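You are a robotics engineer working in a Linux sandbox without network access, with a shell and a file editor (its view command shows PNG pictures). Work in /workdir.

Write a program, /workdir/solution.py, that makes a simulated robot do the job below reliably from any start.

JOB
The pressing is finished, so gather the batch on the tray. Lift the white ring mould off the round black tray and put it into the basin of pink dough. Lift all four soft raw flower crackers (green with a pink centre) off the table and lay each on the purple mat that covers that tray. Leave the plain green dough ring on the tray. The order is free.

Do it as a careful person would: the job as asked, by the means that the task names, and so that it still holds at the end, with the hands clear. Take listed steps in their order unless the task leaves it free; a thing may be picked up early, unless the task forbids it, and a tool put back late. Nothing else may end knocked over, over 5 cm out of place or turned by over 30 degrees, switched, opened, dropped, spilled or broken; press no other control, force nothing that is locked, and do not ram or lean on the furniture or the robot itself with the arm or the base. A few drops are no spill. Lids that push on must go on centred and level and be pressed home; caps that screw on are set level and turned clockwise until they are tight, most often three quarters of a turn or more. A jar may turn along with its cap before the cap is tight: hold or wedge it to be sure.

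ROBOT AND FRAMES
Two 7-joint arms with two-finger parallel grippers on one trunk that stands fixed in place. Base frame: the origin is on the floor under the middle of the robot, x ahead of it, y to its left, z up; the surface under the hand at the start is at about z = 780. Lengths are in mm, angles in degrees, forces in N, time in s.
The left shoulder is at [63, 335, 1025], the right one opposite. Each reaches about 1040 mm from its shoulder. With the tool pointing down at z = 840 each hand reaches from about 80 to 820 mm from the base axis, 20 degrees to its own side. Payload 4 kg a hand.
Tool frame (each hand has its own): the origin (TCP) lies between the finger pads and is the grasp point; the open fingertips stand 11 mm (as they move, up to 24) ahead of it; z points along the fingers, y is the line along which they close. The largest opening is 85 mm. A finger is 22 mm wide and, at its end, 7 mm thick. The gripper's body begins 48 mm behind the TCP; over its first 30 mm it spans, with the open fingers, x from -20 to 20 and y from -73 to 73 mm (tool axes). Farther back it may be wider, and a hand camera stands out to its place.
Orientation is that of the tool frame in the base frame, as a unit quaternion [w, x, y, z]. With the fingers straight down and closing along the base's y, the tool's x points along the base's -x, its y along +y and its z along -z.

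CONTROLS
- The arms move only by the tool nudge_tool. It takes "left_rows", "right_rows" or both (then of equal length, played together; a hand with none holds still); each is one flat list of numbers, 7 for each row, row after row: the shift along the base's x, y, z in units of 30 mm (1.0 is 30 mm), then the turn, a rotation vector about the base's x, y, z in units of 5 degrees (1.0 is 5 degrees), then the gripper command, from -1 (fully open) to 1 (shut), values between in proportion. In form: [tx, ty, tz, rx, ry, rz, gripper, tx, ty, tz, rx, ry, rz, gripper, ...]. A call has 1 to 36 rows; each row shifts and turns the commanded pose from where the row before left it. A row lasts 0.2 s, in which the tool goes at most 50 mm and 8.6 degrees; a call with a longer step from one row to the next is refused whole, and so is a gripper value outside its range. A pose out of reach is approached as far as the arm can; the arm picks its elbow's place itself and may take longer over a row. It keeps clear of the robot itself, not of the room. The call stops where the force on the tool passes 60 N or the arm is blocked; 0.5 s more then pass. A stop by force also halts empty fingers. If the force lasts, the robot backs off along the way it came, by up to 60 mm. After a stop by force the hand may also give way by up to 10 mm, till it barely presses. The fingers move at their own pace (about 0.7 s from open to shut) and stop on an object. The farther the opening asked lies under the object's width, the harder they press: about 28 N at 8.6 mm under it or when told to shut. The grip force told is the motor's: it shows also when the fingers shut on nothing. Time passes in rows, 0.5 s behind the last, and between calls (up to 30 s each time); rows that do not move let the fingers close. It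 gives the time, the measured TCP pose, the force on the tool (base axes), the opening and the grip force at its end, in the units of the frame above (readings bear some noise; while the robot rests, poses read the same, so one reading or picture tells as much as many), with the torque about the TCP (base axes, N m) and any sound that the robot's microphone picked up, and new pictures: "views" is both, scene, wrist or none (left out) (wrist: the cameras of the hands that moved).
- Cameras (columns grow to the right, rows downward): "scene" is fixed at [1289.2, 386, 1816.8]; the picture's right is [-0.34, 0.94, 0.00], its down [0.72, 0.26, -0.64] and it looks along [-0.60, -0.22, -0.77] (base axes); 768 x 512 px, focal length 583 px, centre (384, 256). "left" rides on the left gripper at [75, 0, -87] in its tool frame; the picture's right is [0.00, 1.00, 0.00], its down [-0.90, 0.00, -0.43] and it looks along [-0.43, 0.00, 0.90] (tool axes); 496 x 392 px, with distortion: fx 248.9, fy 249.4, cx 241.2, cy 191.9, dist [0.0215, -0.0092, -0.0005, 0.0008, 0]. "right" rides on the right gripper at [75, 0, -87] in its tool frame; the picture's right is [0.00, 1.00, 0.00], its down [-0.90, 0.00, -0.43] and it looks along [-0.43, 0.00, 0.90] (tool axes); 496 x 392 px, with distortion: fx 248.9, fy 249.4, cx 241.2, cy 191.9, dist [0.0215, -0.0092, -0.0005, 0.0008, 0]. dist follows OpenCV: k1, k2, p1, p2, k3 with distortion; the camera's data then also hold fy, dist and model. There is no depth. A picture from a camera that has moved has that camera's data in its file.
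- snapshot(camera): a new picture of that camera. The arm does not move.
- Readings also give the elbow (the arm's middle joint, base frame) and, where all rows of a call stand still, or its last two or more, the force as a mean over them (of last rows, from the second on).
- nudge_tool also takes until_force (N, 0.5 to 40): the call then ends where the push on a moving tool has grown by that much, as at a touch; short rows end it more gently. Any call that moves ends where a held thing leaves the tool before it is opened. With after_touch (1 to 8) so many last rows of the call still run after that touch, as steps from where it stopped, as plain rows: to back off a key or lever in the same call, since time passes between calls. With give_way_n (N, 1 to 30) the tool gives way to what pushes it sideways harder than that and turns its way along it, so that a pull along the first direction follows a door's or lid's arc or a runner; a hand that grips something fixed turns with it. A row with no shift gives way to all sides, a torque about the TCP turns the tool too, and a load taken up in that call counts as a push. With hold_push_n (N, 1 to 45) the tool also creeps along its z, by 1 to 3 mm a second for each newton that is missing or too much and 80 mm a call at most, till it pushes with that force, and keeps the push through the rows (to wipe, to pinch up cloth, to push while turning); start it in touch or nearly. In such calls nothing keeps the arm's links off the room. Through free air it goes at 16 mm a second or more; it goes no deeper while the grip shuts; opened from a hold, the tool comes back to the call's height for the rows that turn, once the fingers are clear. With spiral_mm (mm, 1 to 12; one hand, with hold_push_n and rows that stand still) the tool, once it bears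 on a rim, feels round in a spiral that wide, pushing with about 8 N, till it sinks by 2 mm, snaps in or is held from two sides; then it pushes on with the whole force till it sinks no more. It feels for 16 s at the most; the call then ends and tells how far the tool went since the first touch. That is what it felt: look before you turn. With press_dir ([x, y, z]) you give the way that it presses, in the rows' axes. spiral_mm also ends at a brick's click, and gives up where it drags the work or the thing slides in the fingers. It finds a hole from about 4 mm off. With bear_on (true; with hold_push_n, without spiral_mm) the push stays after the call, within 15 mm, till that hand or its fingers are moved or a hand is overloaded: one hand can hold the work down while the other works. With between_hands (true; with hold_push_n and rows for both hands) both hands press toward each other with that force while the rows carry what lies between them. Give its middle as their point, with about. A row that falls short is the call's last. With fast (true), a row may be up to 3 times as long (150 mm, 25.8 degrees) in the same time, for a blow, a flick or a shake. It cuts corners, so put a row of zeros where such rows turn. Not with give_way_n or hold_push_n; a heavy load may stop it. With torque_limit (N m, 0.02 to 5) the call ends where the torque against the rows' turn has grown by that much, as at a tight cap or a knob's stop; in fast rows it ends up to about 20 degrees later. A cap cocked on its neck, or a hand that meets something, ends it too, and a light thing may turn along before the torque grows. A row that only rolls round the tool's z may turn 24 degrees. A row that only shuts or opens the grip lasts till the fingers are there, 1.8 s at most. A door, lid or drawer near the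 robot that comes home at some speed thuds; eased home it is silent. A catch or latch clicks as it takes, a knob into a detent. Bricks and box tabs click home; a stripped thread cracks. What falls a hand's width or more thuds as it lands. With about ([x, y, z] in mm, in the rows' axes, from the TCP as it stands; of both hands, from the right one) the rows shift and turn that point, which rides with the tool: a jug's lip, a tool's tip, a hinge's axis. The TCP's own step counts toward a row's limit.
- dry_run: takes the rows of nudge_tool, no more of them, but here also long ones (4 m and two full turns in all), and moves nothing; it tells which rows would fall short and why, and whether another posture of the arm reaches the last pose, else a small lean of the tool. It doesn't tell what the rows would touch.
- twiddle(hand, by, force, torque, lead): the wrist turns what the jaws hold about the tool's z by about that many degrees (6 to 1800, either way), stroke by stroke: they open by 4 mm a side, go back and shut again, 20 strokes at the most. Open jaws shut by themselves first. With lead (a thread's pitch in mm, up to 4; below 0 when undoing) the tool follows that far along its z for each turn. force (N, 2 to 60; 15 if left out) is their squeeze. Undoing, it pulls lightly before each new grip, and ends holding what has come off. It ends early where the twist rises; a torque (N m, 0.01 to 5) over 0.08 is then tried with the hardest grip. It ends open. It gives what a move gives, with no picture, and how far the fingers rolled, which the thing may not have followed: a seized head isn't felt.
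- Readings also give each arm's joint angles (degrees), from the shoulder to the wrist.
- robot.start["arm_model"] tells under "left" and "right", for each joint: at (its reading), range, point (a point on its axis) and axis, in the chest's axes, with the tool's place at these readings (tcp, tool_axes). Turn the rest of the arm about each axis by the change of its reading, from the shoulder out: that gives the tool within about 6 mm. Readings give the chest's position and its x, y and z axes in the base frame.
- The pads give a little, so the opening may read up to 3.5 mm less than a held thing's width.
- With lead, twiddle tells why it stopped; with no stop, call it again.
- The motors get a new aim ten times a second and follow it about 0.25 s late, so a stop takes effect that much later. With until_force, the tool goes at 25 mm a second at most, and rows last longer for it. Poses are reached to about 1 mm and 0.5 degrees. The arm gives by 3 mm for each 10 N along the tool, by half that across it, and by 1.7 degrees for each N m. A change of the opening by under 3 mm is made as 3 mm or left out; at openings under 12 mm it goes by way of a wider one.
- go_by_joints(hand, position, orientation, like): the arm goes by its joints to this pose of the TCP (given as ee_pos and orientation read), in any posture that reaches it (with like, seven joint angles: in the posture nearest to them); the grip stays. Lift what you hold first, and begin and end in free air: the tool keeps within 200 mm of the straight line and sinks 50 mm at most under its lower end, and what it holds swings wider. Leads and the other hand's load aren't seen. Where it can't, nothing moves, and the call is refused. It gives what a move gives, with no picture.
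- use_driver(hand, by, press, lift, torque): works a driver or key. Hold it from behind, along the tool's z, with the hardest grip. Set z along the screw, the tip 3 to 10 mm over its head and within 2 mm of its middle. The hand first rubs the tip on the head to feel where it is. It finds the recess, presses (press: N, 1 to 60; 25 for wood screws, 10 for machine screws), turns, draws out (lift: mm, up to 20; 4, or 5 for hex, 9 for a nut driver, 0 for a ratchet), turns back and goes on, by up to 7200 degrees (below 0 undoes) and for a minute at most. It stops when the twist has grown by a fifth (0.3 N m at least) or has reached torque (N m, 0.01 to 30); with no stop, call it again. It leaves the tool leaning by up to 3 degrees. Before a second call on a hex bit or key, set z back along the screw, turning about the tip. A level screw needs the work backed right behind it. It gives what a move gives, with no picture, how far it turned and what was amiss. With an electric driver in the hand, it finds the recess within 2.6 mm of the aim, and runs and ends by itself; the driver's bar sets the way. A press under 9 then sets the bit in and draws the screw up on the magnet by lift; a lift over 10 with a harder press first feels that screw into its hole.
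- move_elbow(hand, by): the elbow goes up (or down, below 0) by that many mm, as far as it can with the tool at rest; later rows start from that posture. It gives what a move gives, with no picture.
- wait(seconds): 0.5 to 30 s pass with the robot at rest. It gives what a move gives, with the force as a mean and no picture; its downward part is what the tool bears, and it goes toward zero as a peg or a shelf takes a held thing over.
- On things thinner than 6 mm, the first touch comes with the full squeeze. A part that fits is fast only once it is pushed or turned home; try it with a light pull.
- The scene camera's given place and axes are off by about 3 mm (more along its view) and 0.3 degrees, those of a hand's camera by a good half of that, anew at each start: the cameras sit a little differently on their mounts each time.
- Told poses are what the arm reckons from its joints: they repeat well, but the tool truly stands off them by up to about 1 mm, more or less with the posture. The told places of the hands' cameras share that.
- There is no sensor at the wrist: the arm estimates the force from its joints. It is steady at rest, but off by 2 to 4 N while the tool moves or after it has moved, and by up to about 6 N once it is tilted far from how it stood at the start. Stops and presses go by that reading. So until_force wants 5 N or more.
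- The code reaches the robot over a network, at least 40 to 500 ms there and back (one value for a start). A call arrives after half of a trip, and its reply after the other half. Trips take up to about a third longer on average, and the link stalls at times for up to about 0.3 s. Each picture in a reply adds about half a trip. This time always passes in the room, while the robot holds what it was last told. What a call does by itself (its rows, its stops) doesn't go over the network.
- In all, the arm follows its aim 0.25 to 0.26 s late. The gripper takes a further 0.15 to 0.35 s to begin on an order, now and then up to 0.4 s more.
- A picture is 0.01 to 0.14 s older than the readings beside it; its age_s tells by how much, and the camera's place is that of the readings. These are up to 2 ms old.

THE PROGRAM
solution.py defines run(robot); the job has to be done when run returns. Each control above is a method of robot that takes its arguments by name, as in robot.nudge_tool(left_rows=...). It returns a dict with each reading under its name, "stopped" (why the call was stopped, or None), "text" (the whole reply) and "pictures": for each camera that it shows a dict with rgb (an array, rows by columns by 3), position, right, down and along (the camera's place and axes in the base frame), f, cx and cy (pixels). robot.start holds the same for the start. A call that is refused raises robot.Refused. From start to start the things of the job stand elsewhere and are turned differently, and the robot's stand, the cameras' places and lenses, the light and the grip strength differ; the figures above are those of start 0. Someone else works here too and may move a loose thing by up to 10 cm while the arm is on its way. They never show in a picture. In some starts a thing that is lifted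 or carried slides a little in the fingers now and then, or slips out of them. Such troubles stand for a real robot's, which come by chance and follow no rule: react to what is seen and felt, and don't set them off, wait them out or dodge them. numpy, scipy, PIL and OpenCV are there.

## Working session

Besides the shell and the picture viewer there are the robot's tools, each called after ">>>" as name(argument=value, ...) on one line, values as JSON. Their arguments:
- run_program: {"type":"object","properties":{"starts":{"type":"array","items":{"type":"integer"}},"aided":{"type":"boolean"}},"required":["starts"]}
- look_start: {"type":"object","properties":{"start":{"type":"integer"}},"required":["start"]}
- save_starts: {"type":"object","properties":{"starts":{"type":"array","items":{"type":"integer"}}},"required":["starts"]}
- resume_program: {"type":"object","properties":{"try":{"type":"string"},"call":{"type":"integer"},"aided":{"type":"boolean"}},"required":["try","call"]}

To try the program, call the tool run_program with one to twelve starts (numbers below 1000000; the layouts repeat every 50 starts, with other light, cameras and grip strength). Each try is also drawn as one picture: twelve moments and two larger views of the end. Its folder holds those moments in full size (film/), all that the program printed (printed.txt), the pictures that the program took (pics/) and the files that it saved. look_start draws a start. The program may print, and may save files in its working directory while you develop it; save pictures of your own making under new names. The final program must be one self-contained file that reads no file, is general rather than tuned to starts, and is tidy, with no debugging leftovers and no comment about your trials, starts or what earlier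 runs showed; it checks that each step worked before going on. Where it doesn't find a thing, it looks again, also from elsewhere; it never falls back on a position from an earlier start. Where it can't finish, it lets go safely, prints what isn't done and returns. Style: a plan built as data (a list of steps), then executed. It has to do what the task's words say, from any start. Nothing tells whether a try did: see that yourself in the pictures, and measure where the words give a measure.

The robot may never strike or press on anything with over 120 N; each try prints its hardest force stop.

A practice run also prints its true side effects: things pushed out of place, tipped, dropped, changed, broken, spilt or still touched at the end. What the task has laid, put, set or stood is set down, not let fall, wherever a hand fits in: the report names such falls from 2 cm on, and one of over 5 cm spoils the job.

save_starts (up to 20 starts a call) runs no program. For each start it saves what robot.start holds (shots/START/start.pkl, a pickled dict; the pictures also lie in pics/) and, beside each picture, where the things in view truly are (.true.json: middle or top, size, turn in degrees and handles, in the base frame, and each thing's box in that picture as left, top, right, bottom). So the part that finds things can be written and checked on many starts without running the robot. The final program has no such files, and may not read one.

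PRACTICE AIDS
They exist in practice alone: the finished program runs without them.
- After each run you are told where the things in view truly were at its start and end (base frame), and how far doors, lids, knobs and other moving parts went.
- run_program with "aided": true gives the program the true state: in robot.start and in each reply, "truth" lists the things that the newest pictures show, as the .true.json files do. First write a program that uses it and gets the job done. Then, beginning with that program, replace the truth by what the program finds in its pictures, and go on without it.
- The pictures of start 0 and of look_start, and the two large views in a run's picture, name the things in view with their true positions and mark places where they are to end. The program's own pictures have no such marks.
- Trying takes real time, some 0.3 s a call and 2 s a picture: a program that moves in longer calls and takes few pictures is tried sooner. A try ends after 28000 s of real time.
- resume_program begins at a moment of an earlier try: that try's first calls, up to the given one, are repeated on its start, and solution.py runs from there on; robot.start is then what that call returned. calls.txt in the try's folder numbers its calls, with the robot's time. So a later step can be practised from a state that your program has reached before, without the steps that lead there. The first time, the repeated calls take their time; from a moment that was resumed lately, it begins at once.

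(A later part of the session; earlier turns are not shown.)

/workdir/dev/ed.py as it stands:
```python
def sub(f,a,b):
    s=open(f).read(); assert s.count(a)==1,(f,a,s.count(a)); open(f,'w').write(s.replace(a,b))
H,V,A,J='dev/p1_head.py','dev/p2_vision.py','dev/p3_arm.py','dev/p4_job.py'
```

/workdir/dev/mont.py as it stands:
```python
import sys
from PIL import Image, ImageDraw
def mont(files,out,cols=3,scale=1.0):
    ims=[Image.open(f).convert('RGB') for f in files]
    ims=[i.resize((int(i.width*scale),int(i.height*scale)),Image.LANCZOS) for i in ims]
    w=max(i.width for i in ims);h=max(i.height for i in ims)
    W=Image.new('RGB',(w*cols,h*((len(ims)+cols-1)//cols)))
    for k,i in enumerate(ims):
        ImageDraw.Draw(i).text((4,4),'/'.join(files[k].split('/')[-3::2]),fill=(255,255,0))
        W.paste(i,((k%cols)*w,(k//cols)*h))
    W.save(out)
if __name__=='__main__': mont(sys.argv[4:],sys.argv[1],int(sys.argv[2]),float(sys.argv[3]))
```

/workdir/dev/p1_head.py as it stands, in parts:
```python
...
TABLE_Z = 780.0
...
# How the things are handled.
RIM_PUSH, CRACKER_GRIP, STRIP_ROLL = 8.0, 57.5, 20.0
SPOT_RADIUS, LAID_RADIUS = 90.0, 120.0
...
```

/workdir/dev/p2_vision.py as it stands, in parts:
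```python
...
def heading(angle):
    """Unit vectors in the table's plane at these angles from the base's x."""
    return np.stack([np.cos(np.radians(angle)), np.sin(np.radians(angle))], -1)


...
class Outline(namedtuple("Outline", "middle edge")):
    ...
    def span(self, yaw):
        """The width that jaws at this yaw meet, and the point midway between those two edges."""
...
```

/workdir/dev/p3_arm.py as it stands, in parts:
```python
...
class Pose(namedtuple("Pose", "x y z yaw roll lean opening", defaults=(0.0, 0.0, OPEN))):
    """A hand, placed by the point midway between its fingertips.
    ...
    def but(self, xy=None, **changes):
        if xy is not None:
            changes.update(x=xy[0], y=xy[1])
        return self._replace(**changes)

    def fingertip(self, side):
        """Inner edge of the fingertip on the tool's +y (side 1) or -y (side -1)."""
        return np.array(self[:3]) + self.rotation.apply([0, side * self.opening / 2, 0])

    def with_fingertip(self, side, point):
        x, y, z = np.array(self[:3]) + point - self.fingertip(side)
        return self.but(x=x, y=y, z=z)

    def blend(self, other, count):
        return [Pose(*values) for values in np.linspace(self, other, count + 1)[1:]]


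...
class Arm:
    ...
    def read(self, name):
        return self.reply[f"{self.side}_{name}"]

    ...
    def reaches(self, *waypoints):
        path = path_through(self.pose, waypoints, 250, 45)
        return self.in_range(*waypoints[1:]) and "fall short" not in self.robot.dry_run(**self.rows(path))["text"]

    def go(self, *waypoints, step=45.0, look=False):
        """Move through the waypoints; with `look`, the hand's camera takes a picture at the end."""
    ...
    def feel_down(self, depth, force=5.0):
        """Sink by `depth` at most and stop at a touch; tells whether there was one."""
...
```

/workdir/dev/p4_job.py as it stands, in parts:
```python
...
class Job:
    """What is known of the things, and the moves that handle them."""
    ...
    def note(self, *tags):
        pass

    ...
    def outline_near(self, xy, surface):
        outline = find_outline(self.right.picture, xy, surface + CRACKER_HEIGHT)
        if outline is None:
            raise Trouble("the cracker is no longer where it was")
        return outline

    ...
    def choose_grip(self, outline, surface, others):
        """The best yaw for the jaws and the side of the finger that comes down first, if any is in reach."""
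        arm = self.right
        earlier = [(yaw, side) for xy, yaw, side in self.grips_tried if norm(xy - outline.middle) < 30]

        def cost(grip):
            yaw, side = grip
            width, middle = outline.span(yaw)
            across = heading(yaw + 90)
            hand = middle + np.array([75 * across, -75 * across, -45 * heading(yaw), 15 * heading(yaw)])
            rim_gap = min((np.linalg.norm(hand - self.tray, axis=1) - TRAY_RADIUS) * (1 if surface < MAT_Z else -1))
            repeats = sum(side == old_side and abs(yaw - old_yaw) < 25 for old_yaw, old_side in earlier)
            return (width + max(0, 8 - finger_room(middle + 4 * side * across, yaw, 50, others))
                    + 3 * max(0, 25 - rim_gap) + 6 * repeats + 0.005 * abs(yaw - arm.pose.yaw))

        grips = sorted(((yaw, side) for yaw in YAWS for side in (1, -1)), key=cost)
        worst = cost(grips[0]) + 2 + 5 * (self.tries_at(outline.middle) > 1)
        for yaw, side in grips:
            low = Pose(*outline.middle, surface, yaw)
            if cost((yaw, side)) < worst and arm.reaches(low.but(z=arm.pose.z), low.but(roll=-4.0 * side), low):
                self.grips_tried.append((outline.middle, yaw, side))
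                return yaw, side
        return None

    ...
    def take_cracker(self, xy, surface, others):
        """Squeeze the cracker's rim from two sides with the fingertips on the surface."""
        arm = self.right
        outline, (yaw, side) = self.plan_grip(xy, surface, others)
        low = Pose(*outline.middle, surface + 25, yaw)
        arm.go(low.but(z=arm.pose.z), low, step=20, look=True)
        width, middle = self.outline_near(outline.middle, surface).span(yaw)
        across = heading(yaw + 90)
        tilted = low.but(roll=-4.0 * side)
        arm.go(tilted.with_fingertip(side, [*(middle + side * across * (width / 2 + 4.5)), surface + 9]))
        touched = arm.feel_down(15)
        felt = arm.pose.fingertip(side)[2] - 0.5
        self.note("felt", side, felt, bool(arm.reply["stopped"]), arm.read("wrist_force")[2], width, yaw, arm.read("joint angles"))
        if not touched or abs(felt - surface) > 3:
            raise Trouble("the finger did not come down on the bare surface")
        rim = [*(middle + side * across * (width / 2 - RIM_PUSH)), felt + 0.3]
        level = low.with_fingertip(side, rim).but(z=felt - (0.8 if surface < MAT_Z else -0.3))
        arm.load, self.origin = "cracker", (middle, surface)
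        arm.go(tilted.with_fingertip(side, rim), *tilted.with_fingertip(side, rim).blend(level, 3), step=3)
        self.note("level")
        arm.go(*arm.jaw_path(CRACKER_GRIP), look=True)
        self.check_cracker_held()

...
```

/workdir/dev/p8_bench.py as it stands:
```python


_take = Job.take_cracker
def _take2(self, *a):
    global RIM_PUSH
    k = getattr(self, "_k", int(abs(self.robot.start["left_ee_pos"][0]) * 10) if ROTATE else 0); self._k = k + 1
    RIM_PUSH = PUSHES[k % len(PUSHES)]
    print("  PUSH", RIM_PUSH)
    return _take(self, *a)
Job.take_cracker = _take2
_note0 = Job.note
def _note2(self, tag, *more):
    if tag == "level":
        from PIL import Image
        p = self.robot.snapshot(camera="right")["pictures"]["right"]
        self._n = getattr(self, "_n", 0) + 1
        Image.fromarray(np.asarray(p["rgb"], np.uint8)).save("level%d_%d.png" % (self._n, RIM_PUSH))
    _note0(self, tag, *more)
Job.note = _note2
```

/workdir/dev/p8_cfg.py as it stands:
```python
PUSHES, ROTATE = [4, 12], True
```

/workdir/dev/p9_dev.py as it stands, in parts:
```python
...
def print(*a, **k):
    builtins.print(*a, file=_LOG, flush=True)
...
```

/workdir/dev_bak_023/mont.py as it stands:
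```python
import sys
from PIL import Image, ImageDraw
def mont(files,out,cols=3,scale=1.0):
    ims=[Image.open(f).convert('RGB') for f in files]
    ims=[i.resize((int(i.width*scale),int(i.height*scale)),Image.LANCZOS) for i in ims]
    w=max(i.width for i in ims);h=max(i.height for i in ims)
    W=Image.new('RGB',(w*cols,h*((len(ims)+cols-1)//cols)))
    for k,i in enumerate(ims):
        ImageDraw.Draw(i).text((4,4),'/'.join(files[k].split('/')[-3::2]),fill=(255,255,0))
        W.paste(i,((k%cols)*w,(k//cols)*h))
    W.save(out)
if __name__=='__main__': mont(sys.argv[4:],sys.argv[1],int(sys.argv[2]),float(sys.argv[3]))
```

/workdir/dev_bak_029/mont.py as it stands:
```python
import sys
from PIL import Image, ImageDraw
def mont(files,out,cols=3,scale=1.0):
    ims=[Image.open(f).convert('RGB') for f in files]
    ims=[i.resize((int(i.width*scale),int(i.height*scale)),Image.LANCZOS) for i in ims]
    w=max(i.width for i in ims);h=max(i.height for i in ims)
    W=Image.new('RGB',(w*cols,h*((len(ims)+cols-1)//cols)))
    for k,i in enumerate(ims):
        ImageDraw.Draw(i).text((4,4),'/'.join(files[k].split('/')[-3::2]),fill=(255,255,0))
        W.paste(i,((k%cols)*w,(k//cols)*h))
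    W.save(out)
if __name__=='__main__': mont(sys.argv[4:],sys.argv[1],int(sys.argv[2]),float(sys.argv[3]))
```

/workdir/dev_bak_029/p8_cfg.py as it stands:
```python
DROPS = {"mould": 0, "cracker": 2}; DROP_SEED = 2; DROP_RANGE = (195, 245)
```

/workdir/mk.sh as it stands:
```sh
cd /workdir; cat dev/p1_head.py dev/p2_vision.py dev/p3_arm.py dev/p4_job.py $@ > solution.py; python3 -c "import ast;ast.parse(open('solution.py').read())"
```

View /workdir/v/a.png

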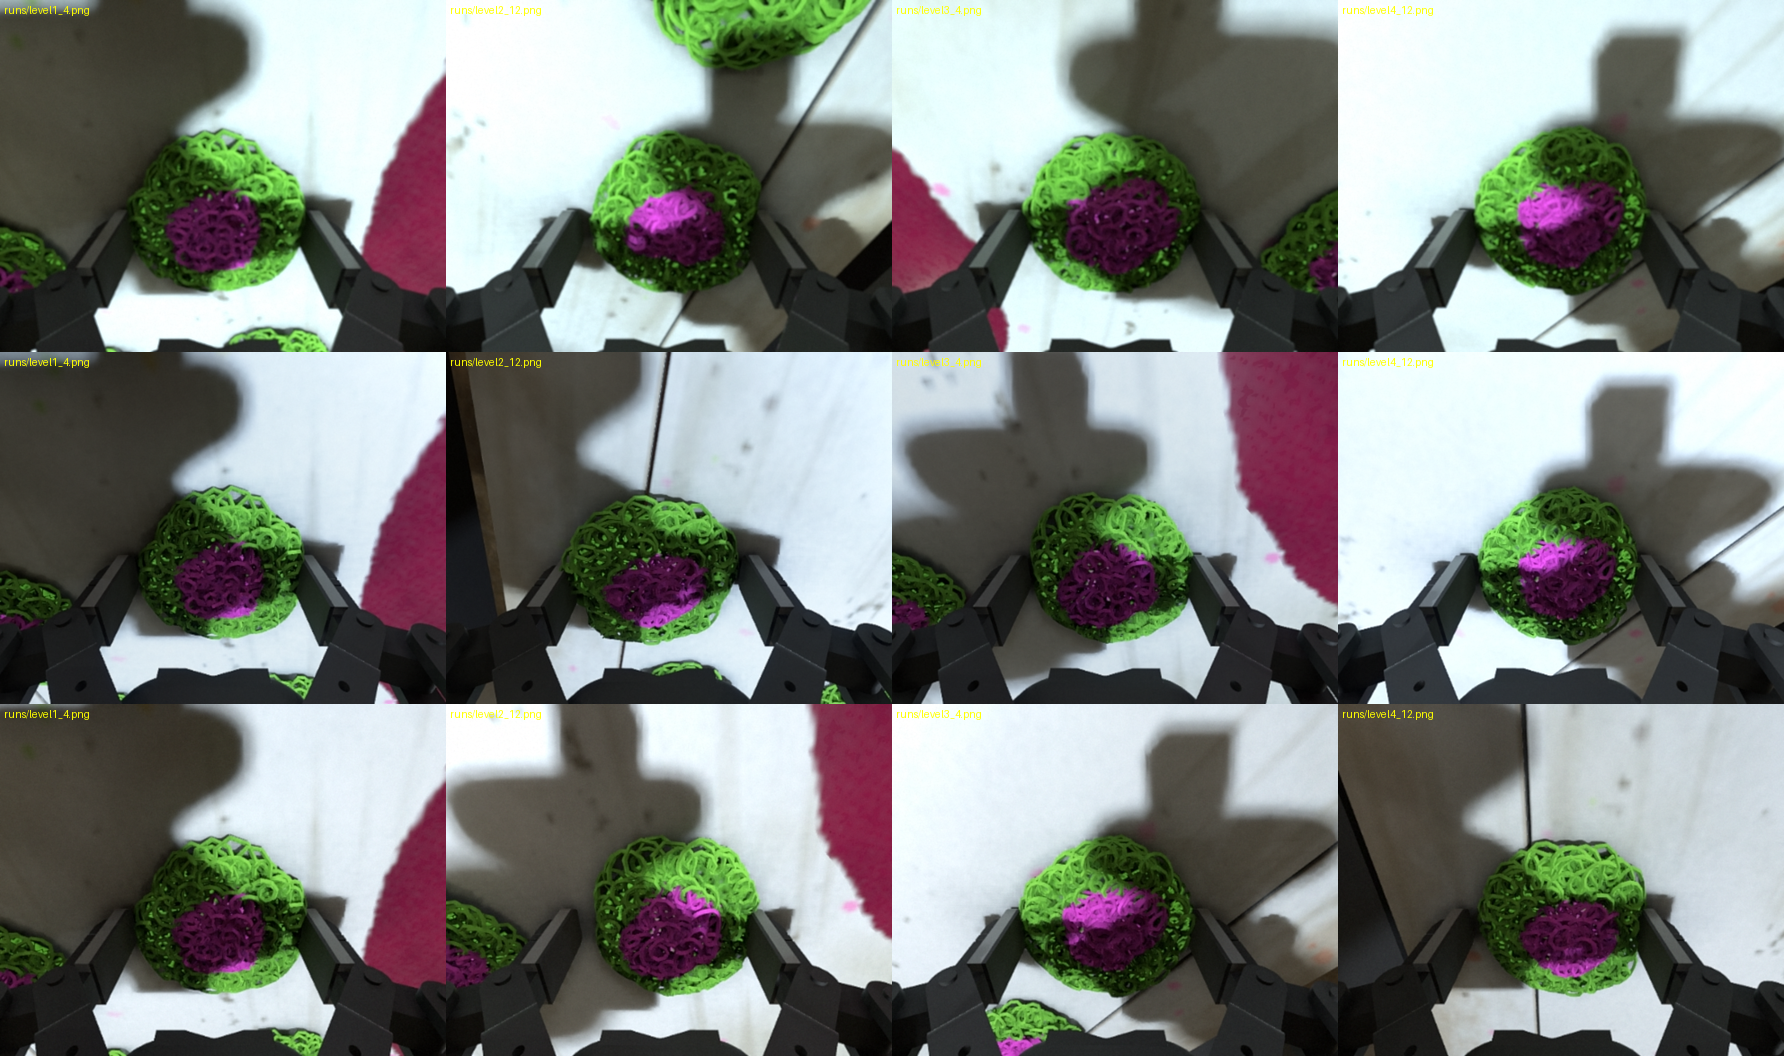

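```bash
cd /workdir; cut -c1-150 runs/033_start102/log.txt | sed -n '1,24p;40,62p'; ls runs/033_start102/pics | grep right.png | tr '\n' ' '
```

```text
  basin    t 17  [782. 504.] spot [62. 44.] in False | mould [581.0, 23.0, 842.0]
  tray     t 21  [446.  56.] laid 0 on [[-4.0, 132.0]] | err [-3. -2.]
  mould?   t 21 ([579.5  26. ] 0.93 836.00) ([570.5  18.5] 0.43 780.00) | mould [581.0, 23.0, 842.0]
  mould    t 24 [578.5  25. ] 1.00 | mould [581.0, 23.0, 842.0]
  mould    t 27 [578.5  25. ] 0.63 | mould [581.0, 23.0, 842.0]
  width    t 34 4.50 | mould [578.0, 24.0, 845.0]
  width    t 36 4.50 | mould [578.0, 24.0, 879.0]
  area     t 36 0.03 mats [833.0, 834.0, 835.0] | mould [578.0, 24.0, 879.0]
Setback before the mould lies in the basin: stopped in row 8 (left hand): the held thing left the tool; the commanded pose is now the measured one
  touch    t 38 986.93 [0.5, -1.1, 0.5] 0.00 | mould [627.0, 135.0, 843.0]
  tray     t 52  [446.  56.] laid 0 on [[-2.0, 126.0]] | err [-3. -2.]
  basin    t 60  [782. 504.] spot [62. 44.] in False | mould [627.0, 135.0, 843.0]
  tray     t 65  [446.  56.] laid 0 on [[-2.0, 130.0]] | err [-3. -2.]
  mould?   t 65 ([630.5 138.5] 0.67 836.00) ([653. 161.] 0.47 780.00) | mould [627.0, 135.0, 843.0]
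  mould    t 69 [628.5 135.5] 0.63 | mould [627.0, 135.0, 843.0]
  mould    t 72 [627.5 131.5] 0.48 | mould [627.0, 135.0, 843.0]
  width    t 80 4.80 | mould [626.0, 131.0, 846.0]
Setback before the mould lies in the basin: stopped in row 5 (left hand): the held thing left the tool; the commanded pose is now the measured one
  touch    t 81 880.33 [0.4, -0.6, -1.1] 0.00 | mould [625.0, 127.0, 844.0]
  tray     t 96  [446.  56.] laid 0 on [[0.0, 130.0]] | err [-3. -2.]
  basin    t 102  [782. 504.] spot [62. 44.] in False | mould [625.0, 127.0, 844.0]
  tray     t 107  [446.  56.] laid 0 on [[-6.0, 130.0]] | err [-3. -2.]
  mould?   t 107 ([620. 128.] 0.81 836.00) ([642.5 110. ] 0.44 780.00) | mould [625.0, 127.0, 844.0]
  mould    t 110 [621. 127.] 0.80 | mould [625.0, 127.0, 844.0]
  down     t 168  ; w 57.3 gf 0.8 Fz 2.6 tipz 838.1 | z 842 top 848 rel 3.9 d -2 3 r 88
  open     t 171  ; w 85.1 gf 0.2 Fz 3.6 tipz 837.9 | z 841 top 848 rel 3.1 d -2 12 r 79
  strip    t 171 5.18 37.32 ; w 85.1 gf 0.2 Fz 3.6 tipz 837.9 | z 841 top 848 rel 3.1 d -2 12 r 79
  pressed  t 176  ; w 37.8 gf 0.5 Fz 7.1 tipz 845.1 | z 841 top 848 rel -4.1 d -2 -11 r 78
  drawn    t 179  ; w 85.8 gf 1.7 Fz 6.5 tipz 853.2 | z 840 top 847 rel -13.2 d -2 -34 r 79
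  raised   t 182 [0.9 1.5] ; w 85.1 gf 0.1 Fz 1.4 tipz 883.2 | z 841 top 847 rel -42.2 d -2 -35 r 79
  tray     t 185  [446.  56.] laid 1 on [[-74.0, 36.0], [-2.0, 130.0]] | err [-3. -2.]
  PUSH 12
  felt     t 196 1 778.99 True 3.70 87.67 280.00 [-0.5, 29.8, -14.2, 129.0, 15.3, 26.7, 74.2]
  level    t 198  ; w 85.1 gf 1.0 Fz 4.5 tipz 779.6 | z 787 top 797 rel 7.4 d 9 -1 r 361
  jaws     t 201 0.80 1.00 0.85 ; w 57.9 gf 1.2 Fz 3.6 tipz 779.4 | z 791 top 803 rel 11.6 d 9 2 r 360
  jaws     t 203 0.51 0.96 0.65 ; w 57.9 gf 0.6 Fz 0.8 tipz 861.1 | z 870 top 884 rel 8.9 d 10 1 r 361
  jaws     t 207 0.39 0.92 0.70 ; w 57.9 gf 0.6 Fz -1.3 tipz 860.3 | z 869 top 883 rel 8.7 d 10 1 r 83
Setback before cracker 2 lies on the mat: the cracker does not lie flat between the fingers
  jaws     t 208 0.33 0.92 0.64 ; w 57.9 gf 0.2 Fz 0.0 tipz 861.0 | z 869 top 884 rel 8.0 d 10 1 r 82
  jaws     t 209 0.34 0.92 0.64 ; w 57.9 gf 1.3 Fz 0.0 tipz 861.0 | z 869 top 883 rel 8.0 d 10 1 r 82
  down     t 211  ; w 57.9 gf 0.9 Fz 2.2 tipz 838.7 | z 847 top 861 rel 8.3 d 10 2 r 85
  open     t 213  ; w 85.1 gf 0.1 Fz 0.6 tipz 838.4 | z 841 top 849 rel 2.6 d 7 8 r 90
  strip    t 213 4.71 37.79 ; w 85.1 gf 0.1 Fz 0.6 tipz 838.4 | z 841 top 849 rel 2.6 d 7 8 r 90
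  pressed  t 219  ; w 38.1 gf 0.7 Fz 3.7 tipz 845.6 | z 840 top 847 rel -5.6 d 8 -15 r 91
  drawn    t 222  ; w 85.1 gf 0.9 Fz 4.7 tipz 854.6 | z 840 top 847 rel -14.6 d 8 -37 r 90
  raised   t 225 [0.4 1.2] ; w 84.8 gf 0.1 Fz 1.7 tipz 884.8 | z 840 top 848 rel -44.8 d 8 -39 r 90
  tray     t 235  [446.  56.] laid 2 on [[86.0, 34.0], [-72.0, 36.0], [2.0, 128.0]] | err [-3. -2.]
000_right.png 031_right.png 057_right.png 090_right.png 092_right.png 094_right.png 099_right.png 100_right.png 101_right.png 103_right.png 105_right.png 108_right.png 110_right.png 111_right.png 112_right.png 114_right.png 116_right.png 119_right.png 121_right.png 126_right.png 127_right.png 128_right.png 129_right.png 130_right.png 131_right.png 135_right.png 137_right.png 140_right.png 141_right.png 142_right.png 147_right.png 151_right.png 153_right.png 155_right.png 160_right.png 161_right.png 162_right.png 163_right.png 166_right.png 168_right.png 170_right.png 171_right.png 172_right.png 175_right.png 177_right.png 179_right.png 181_right.png 186_right.png 187_right.png 188_right.png 189_right.png 191_right.png 194_right.png 196_right.png 197_right.png 198_right.png 200_right.png 202_right.png 
```

```bash
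cd /workdir; for d in runs/02[0-9]_* runs/03*; do [ -f $d/log.txt ] || continue; n=$(grep -c "^  width" $d/log.txt); [ $n -gt 0 ] || continue; echo "$d $(grep -m1 '^  width' $d/log.txt | cut -d' ' -f7-10) $(grep 'left hand.*left the tool\|mould is not between\|EMULATED drop.*' $d/log.txt | sed 's/.*stopped in //; s/(left.*//' | cut -c1-20| head -3 | tr '\n' ';')"; done | cut -c6-; cat runs/033_start102/printed.txt | head; ls runs/033_start102/pics | grep left.png | tr '\n' ' '
```

```text
020_start10 t 26 4.80 | 
020_start105 t 31 4.40 | 
020_start5 t 25 4.50 | row 5 ;
020_start55 t 29 4.30 | row 5 ;
020_start7 t 27 4.30 | 
020_start8 t 30 4.50 | 
021_start10 t 32 4.40 | 
021_start11 t 37 4.80 | 
021_start12 t 32 4.80 | 
021_start13 t 35 4.70 | 
021_start14 t 32 4.90 | 
021_start55 t 37 4.70 | 
021_start7 t 37 4.30 | 
021_start8 t 40 4.50 | 
023_start15 t 43 4.90 | EMULATED drop at [64;
023_start16 t 31 4.90 | EMULATED drop at [70;EMULATED drop at [ 4;EMULATED drop at [ 4;
023_start17 t 33 4.80 | EMULATED drop at [57;
023_start18 t 35 4.80 | row 5 ;EMULATED drop at [56;
023_start19 t 36 4.70 | EMULATED drop at [57;
023_start4 t 33 4.80 | EMULATED drop at [40;EMULATED drop at [ 3;EMULATED drop at [ 3;
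024_start15 t 41 4.90 | EMULATED drop at [62;EMULATED drop at [ 4;EMULATED drop at [ 4;
024_start17 t 32 4.80 | EMULATED drop at [56;EMULATED drop at [ 3;EMULATED drop at [ 4;
024_start18 t 36 4.80 | EMULATED drop at [53;EMULATED drop at [ 4;EMULATED drop at [ 3;
024_start19 t 37 4.70 | EMULATED drop at [54;EMULATED drop at [ 3;EMULATED drop at [ 3;
024_start4 t 33 4.80 | EMULATED drop at [38;EMULATED drop at [ 3;EMULATED drop at [29;
026_start15 t 41 4.90 | EMULATED drop at [ 3;EMULATED drop at [ 4;
026_start17 t 32 4.80 | EMULATED drop at [ 3;EMULATED drop at [ 4;
026_start18 t 36 4.80 | EMULATED drop at [ 4;EMULATED drop at [ 4;
026_start19 t 37 4.70 | EMULATED drop at [ 3;EMULATED drop at [ 4;
026_start4 t 33 4.80 | EMULATED drop at [ 3;EMULATED drop at [ 4;
027_start100 t 34 4.80 
027_start101 t 34 4.90 
027_start102 t 34 4.50 
027_start103 t 31 4.40 
027_start104 t 33 4.80 
027_start109 t 32 4.50 row 5 ;
027_start116 t 36 4.70 
029_start103 t 31 4.40 | 
033_start102 t 34 4.50 | row 8 ;row 5 ;
033_start103 t 31 4.40 | row 6 ;
033_start106 t 32 4.80 | 
033_start116 t 36 4.70 | 
033_start15 t 43 4.90 | 
033_start55 t 38 4.70 | 
000_left.png 006_left.png 009_left.png 011_left.png 014_left.png 015_left.png 020_left.png 034_left.png 037_left.png 040_left.png 042_left.png 044_left.png 049_left.png 060_left.png 064_left.png 066_left.png 069_left.png 070_left.png 075_left.png 085_left.png 
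```

```bash
cd /workdir; cat > dev/p8_exp.py <<'E'


def run(robot):
    from PIL import Image
    job = Job(robot); arm = job.right; job.tray = np.array([450., 60.])
    arm.pose = arm.pose.but(yaw=arm.pose.yaw % 360)
    print(arm.pose)
    def shot(n):
        p = robot.snapshot(camera="right")["pictures"]["right"]
        Image.fromarray(np.asarray(p["rgb"], np.uint8)).crop((110, 110, 380, 340)).save("s%02d.png" % n)
    shot(0)
    for n, o in enumerate(np.linspace(85, 57.5, 8)[1:]):
        arm.go(arm.pose.but(opening=o)); shot(n + 1); job.note("closing")
E
sh mk.sh dev/p9_dev.py dev/p8_exp.py
```

```text
(no output)
```

>>> resume_program(try="029_start103", call=57, aided=true)

```text
start 103: the program ran to its end; ended at 116 s after 15 calls; force stops 0; side effects: raw is still touched; picture: runs/034_start103/film.png
truly, at the start (base frame, mm): ring mould middle [394.0, -36.0, 842.0], turned -111.0 degrees; pink dough basin middle [783.0, 500.0, 863.0], turned -90.0 degrees; raw flower cracker middle [352.0, -285.0, 784.0]; round tray top top [449.0, 58.0, 832.0], turned -90.0 degrees; raw flower cracker middle [361.0, -399.0, 784.0]; raw flower cracker middle [485.0, -256.0, 785.0]; raw flower cracker middle [500.0, -399.0, 784.0]; net mat middle [439.0, 53.0, 835.0], its own corners [[300.0, 193.0, 835.0], [302.0, -85.0, 835.0], [560.0, -101.0, 835.0], [579.0, 191.0, 835.0]], 100% lying open; net mat middle [448.0, 58.0, 834.0], its own corners [[318.0, 207.0, 834.0], [296.0, -74.0, 834.0], [578.0, -92.0, 834.0], [583.0, 204.0, 834.0]], 100% lying open; net mat middle [453.0, 62.0, 833.0], its own corners [[311.0, 208.0, 833.0], [320.0, -94.0, 833.0], [595.0, -84.0, 833.0], [585.0, 216.0, 833.0]], 100% lying open; round footed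 tray middle [449.0, 58.0, 806.0], turned -90.0 degrees; green dough ring middle [436.0, 192.0, 839.0]
truly, at the end (base frame, mm): ring mould middle [848.0, 545.0, 793.0], turned -108.0 degrees; pink dough basin middle [783.0, 500.0, 863.0], turned -90.0 degrees; raw flower cracker middle [352.0, -283.0, 786.0]; round tray top top [449.0, 58.0, 832.0], turned -90.0 degrees; raw flower cracker middle [361.0, -399.0, 784.0]; raw flower cracker middle [375.0, 105.0, 841.0]; raw flower cracker middle [500.0, -399.0, 784.0]; pink dough plunger middle [392.0, 459.0, 815.0], turned 16.0 degrees; pink dough press middle [388.0, 473.0, 813.0], turned 16.0 degrees; green dough paddle middle [366.0, 676.0, 932.0], turned 121.0 degrees; net mat middle [441.0, 51.0, 835.0], its own corners [[301.0, 190.0, 835.0], [304.0, -88.0, 835.0], [564.0, -102.0, 835.0], [580.0, 190.0, 835.0]], 100% lying open; net mat middle [450.0, 56.0, 834.0], its own corners [[319.0, 204.0, 834.0], [298.0, -77.0, 834.0], [581.0, -94.0, 834.0], [583.0, 203.0, 834.0]], 100% lying open; round footed tray middle [449.0, 58.0, 806.0], turned -90.0 degrees; net mat middle [455.0, 60.0, 833.0], its own corners [[311.0, 206.0, 833.0], [322.0, -96.0, 833.0], [598.0, -85.0, 833.0], [586.0, 215.0, 833.0]], 100% lying open; pink dough paddle middle [653.0, 487.0, 893.0], turned 30.0 degrees; bamboo stick middle [499.0, 451.0, 782.0], turned -86.0 degrees
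```

```bash
cd /workdir; cat runs/034_start103/log.txt | cut -c1-140; python3 dev/mont.py v/a.png 4 1.5 runs/034_start103/s0*.png
```

```text
Pose(x=np.float64(342.7534260855547), y=np.float64(-280.3845485222575), z=np.float64(779.9292861919344), yaw=np.float64(270.1622538924032), 
  closing  t 107  ; w 81.2 gf 2.9 Fz 4.1 tipz 779.8 | z 784 top 793 rel 4.2 d 3 7 r 357
  closing  t 109  ; w 76.8 gf 3.1 Fz 5.1 tipz 780.0 | z 784 top 794 rel 4.0 d 3 8 r 357
  closing  t 110  ; w 72.8 gf 2.0 Fz 4.1 tipz 780.1 | z 785 top 795 rel 4.9 d 3 7 r 357
  closing  t 112  ; w 69.5 gf 3.0 Fz 3.3 tipz 779.8 | z 785 top 796 rel 5.2 d 3 7 r 357
  closing  t 113  ; w 65.3 gf 2.9 Fz 2.3 tipz 780.0 | z 786 top 796 rel 6.0 d 3 8 r 357
  closing  t 114  ; w 61.2 gf 3.5 Fz 2.8 tipz 779.8 | z 786 top 797 rel 6.2 d 2 7 r 357
  closing  t 116  ; w 57.6 gf 4.8 Fz 4.2 tipz 779.8 | z 786 top 797 rel 6.2 d 2 7 r 357
```

View /workdir/v/a.png

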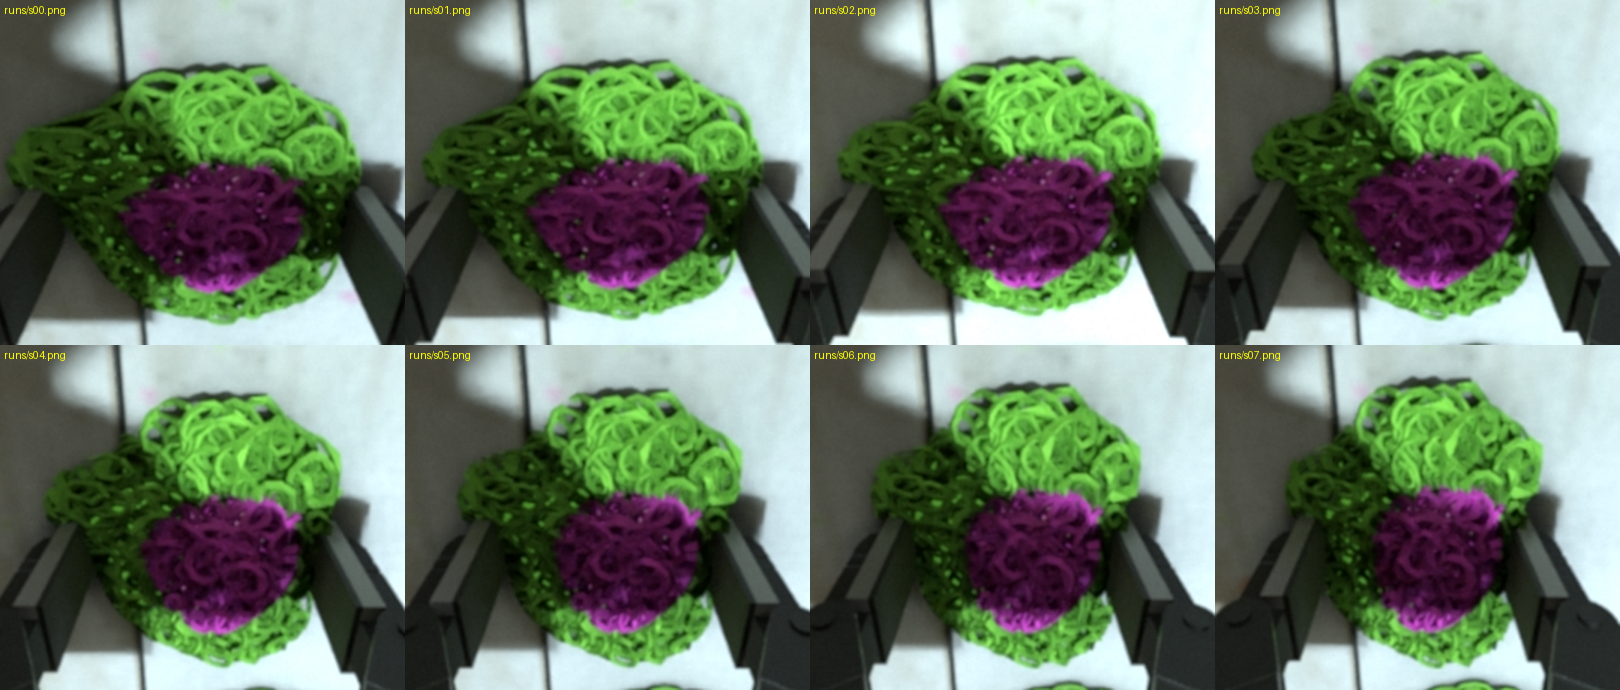

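```bash
cd /workdir; python3 - <<'E'
exec(open('dev/ed.py').read())
sub(J,"low.but(roll=-4.0 * side), low)","low.but(roll=-LANDING_ROLL * side), low)")
sub(J,"tilted = low.but(roll=-4.0 * side)","tilted = low.but(roll=-LANDING_ROLL * side)")
sub(J,"blend(level, 3), step=3)","blend(level, 6), step=3)")
sub(H,"RIM_PUSH, CRACKER_GRIP, STRIP_ROLL = 8.0, 57.5, 20.0","LANDING_ROLL, RIM_PUSH, CRACKER_GRIP, STRIP_ROLL = 9.0, 6.0, 57.5, 20.0")
E
cat > dev/p8_exp.py <<'E'


def run(robot):
    from PIL import Image
    job = Job(robot); arm = job.right; job.tray = np.array([450., 60.])
    arm.pose = arm.pose.but(yaw=arm.pose.yaw % 360)
    count = [0]
    def shot():
        p = robot.snapshot(camera="right")["pictures"]["right"]
        Image.fromarray(np.asarray(p["rgb"], np.uint8)).crop((110, 90, 380, 320)).save("s%02d.png" % count[0]); count[0] += 1
    for xy, yaw, side in (([352, -285], 270, 1), ([361, -399], 260, 1)):
        for roll, push in ((9, 6), (9, 10), (12, 6)):
            surface = TABLE_Z
            low = Pose(*xy, surface + 25, yaw)
            arm.go(low.but(z=arm.pose.z), low, step=20, look=True)
            width, middle = job.outline_near(np.array(xy), surface).span(yaw); xy = middle
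            across = heading(yaw + 90)
            tilted = low.but(roll=-roll * side)
            print(roll, push, width, arm.reaches(low, tilted.but(z=surface)))
            arm.go(tilted.with_fingertip(side, [*(middle + side * across * (width / 2 + 4.5)), surface + 9]))
            arm.feel_down(15)
            felt = arm.pose.fingertip(side)[2] - 0.5
            print("felt", felt); shot()
            rim = [*(middle + side * across * (width / 2 - push)), felt + 0.3]
            level = low.with_fingertip(side, rim).but(z=felt - 0.8)
            arm.go(tilted.with_fingertip(side, rim), step=3); shot(); job.note("pushed")
            arm.go(*tilted.with_fingertip(side, rim).blend(level, 6), step=3); shot(); job.note("level")
            arm.go(level.but(z=surface + 25), step=5); shot(); job.note("up")
        arm.go(arm.pose.but(z=surface + 60))
E
sh mk.sh dev/p9_dev.py dev/p8_exp.py
```

```text
(no output)
```

>>> resume_program(try="029_start103", call=54, aided=true)

```text
start 103: the program ran to its end; ended at 161 s after 68 calls; force stops 0; side effects: none; picture: runs/035_start103/film.png
truly, at the start (base frame, mm): ring mould middle [394.0, -36.0, 842.0], turned -111.0 degrees; pink dough basin middle [783.0, 500.0, 863.0], turned -90.0 degrees; raw flower cracker middle [352.0, -285.0, 784.0]; round tray top top [449.0, 58.0, 832.0], turned -90.0 degrees; raw flower cracker middle [361.0, -399.0, 784.0]; raw flower cracker middle [485.0, -256.0, 785.0]; raw flower cracker middle [500.0, -399.0, 784.0]; net mat middle [439.0, 53.0, 835.0], its own corners [[300.0, 193.0, 835.0], [302.0, -85.0, 835.0], [560.0, -101.0, 835.0], [579.0, 191.0, 835.0]], 100% lying open; net mat middle [448.0, 58.0, 834.0], its own corners [[318.0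, 207.0, 834.0], [296.0, -74.0, 834.0], [578.0, -92.0, 834.0], [583.0, 204.0, 834.0]], 100% lying open; net mat middle [453.0, 62.0, 833.0], its own corners [[311.0, 208.0, 833.0], [320.0, -94.0, 833.0], [595.0, -84.0, 833.0], [585.0, 216.0, 833.0]], 100% lying open; round footed tray middle [449.0, 58.0, 806.0], turned -90.0 degrees; green dough ring middle [436.0, 192.0, 839.0]
truly, at the end (base frame, mm): ring mould middle [848.0, 545.0, 793.0], turned -108.0 degrees; pink dough basin middle [783.0, 500.0, 863.0], turned -90.0 degrees; raw flower cracker middle [392.0, -322.0, 784.0]; round tray top top [449.0, 58.0, 832.0], turned -90.0 degrees; raw flower cracker middle [362.0, -399.0, 784.0]; raw flower cracker middle [375.0, 105.0, 841.0]; raw flower cracker middle [500.0, -399.0, 784.0]; pink dough plunger middle [392.0, 459.0, 815.0], turned 16.0 degrees; pink dough press middle [388.0, 473.0, 813.0], turned 16.0 degrees; green dough paddle middle [366.0, 676.0, 932.0], turned 121.0 degrees; pink dough paddle middle [653.0, 487.0, 893.0], turned 30.0 degrees; bamboo stick middle [499.0, 451.0, 782.0], turned -86.0 degrees; packing strap offcut middle [562.0, 386.0, 780.0], its own corners [[465.0, 369.0, 780.0], [459.0, 352.0, 780.0], [664.0, 405.0, 780.0], [660.0, 419.0, 780.0]], 100% lying open; green dough ring middle [437.0, 190.0, 839.0]; net mat middle [755.0, -290.0, 781.0], its own corners [[631.0, -125.0, 781.0], [619.0, -442.0, 781.0], [908.0, -426.0, 781.0], [891.0, -138.0, 784.0]], 100% lying open; green dough middle [486.0, 761.0, 844.0]
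```

```bash
cd /workdir; cat runs/035_start103/log.txt | cut -c1-140; python3 dev/mont.py v/a.png 8 0.9 runs/035_start103/s*.png 2>&1 | tail -1; ls runs/035_start103/
```

```text
9 6 91.15181487539473 True
felt 780.2182851239166
  pushed   t 106  ; w 85.2 gf 0.0 Fz -0.2 tipz 787.4 | z 784 top 792 rel -3.4 d 5 5 r 359
  level    t 108  ; w 85.2 gf 0.3 Fz 4.6 tipz 779.9 | z 784 top 792 rel 4.1 d 5 6 r 359
  up       t 110  ; w 85.2 gf 0.1 Fz -1.7 tipz 804.5 | z 784 top 792 rel -20.5 d 4 7 r 359
9 10 91.82590743769737 True
felt 780.0158653871442
  pushed   t 116  ; w 85.2 gf 0.3 Fz 0.8 tipz 787.6 | z 784 top 793 rel -3.6 d 4 8 r 359
  level    t 118  ; w 85.5 gf 0.9 Fz 4.3 tipz 779.7 | z 785 top 794 rel 5.3 d 4 8 r 359
  up       t 121  ; w 85.2 gf 0.0 Fz -0.9 tipz 804.8 | z 792 top 806 rel -12.8 d 6 9 r 361
12 6 93.59667234212208 True
felt 780.1017439748521
  pushed   t 126  ; w 85.2 gf 0.2 Fz 0.7 tipz 789.9 | z 785 top 793 rel -4.9 d 8 5 r 372
  level    t 128  ; w 86.1 gf 0.7 Fz 0.3 tipz 779.8 | z 784 top 793 rel 4.2 d 8 3 r 373
  up       t 130  ; w 85.5 gf 0.0 Fz -2.2 tipz 805.0 | z 795 top 813 rel -10.0 d 7 3 r 372
9 6 94.82781008865146 True
felt 779.6004353151861
  pushed   t 138  ; w 85.2 gf 0.1 Fz 2.1 tipz 787.0 | z 784 top 793 rel -3.0 d 1 -10 r 468
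  level    t 140  ; w 85.5 gf 0.6 Fz 2.1 tipz 779.7 | z 784 top 793 rel 4.3 d 1 -8 r 468
  up       t 142  ; w 85.2 gf 0.0 Fz -1.4 tipz 804.4 | z 784 top 793 rel -20.4 d 1 -8 r 468
9 10 96.00000000000003 True
felt 778.9046231352777
  pushed   t 147  ; w 85.2 gf 0.0 Fz 2.6 tipz 786.9 | z 784 top 793 rel -2.9 d 1 -7 r 468
  level    t 149  ; w 85.5 gf 0.1 Fz 6.4 tipz 779.7 | z 784 top 793 rel 4.3 d 1 -5 r 468
  up       t 151  ; w 85.2 gf 0.0 Fz -0.4 tipz 804.5 | z 789 top 806 rel -15.5 d 1 -5 r 468
12 6 96.81068623006435 True
felt 780.2221367655354
  pushed   t 156  ; w 85.2 gf 0.0 Fz 1.0 tipz 789.7 | z 784 top 793 rel -5.7 d 2 -10 r 467
  level    t 158  ; w 85.2 gf 0.4 Fz 1.9 tipz 779.7 | z 784 top 793 rel 4.3 d 2 -10 r 467
  up       t 160  ; w 85.2 gf 0.1 Fz -1.2 tipz 804.9 | z 784 top 793 rel -20.9 d 2 -10 r 467
calls.txt
film
film.png
log.txt
pics
printed.txt
s00.png
s01.png
s02.png
s03.png
s04.png
s05.png
s06.png
s07.png
s08.png
s09.png
s10.png
s11.png
s12.png
s13.png
s14.png
s15.png
s16.png
s17.png
s18.png
s19.png
s20.png
s21.png
s22.png
s23.png
solution.py
```

View /workdir/v/a.png

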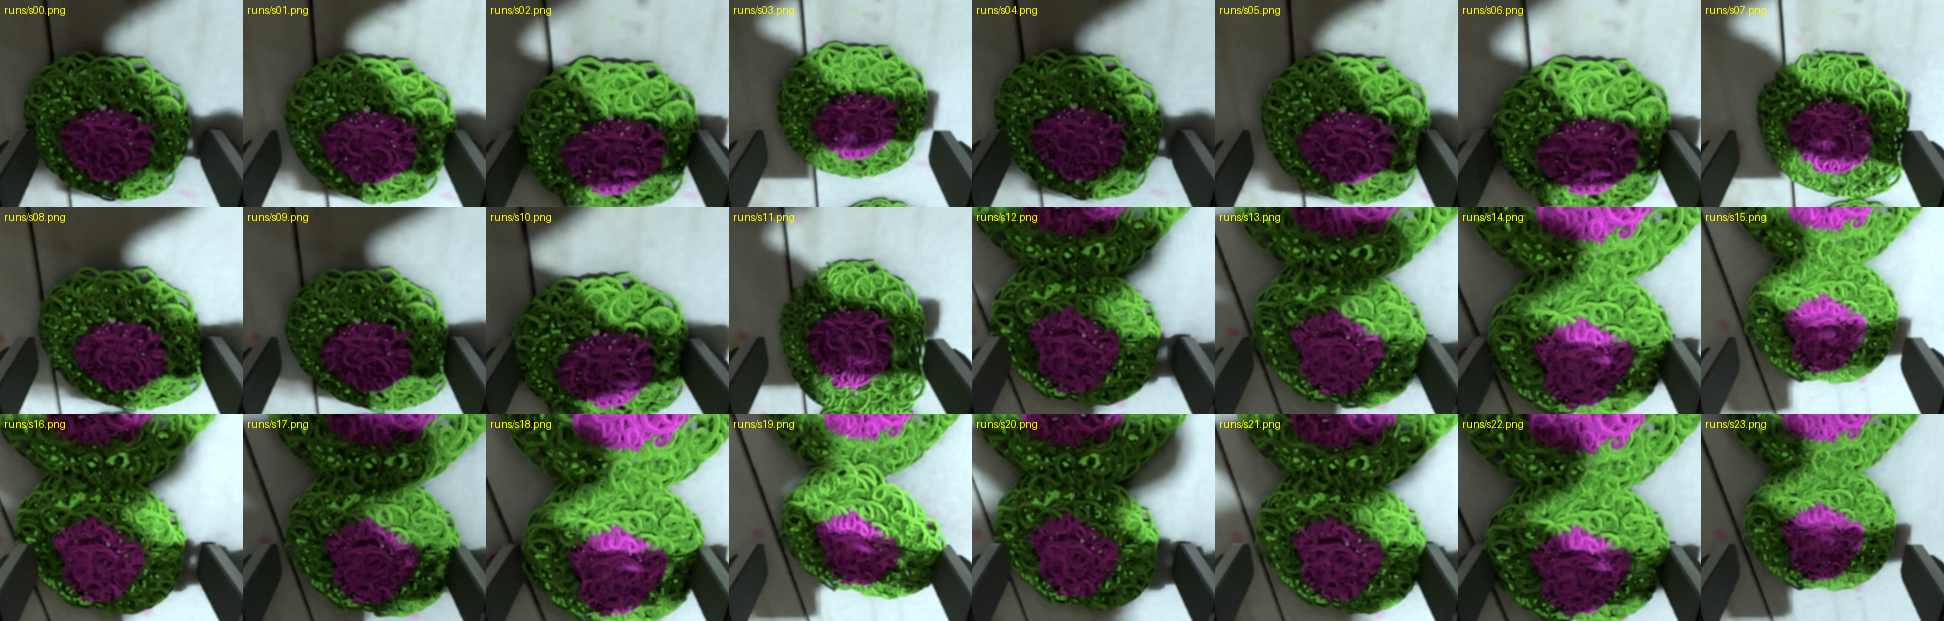

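```bash
cd /workdir; echo "PUSHES, ROTATE = [6], False" > dev/p8_cfg.py; sh mk.sh dev/p9_dev.py dev/p8_cfg.py dev/p8_bench.py
```

```text
(no output)
```

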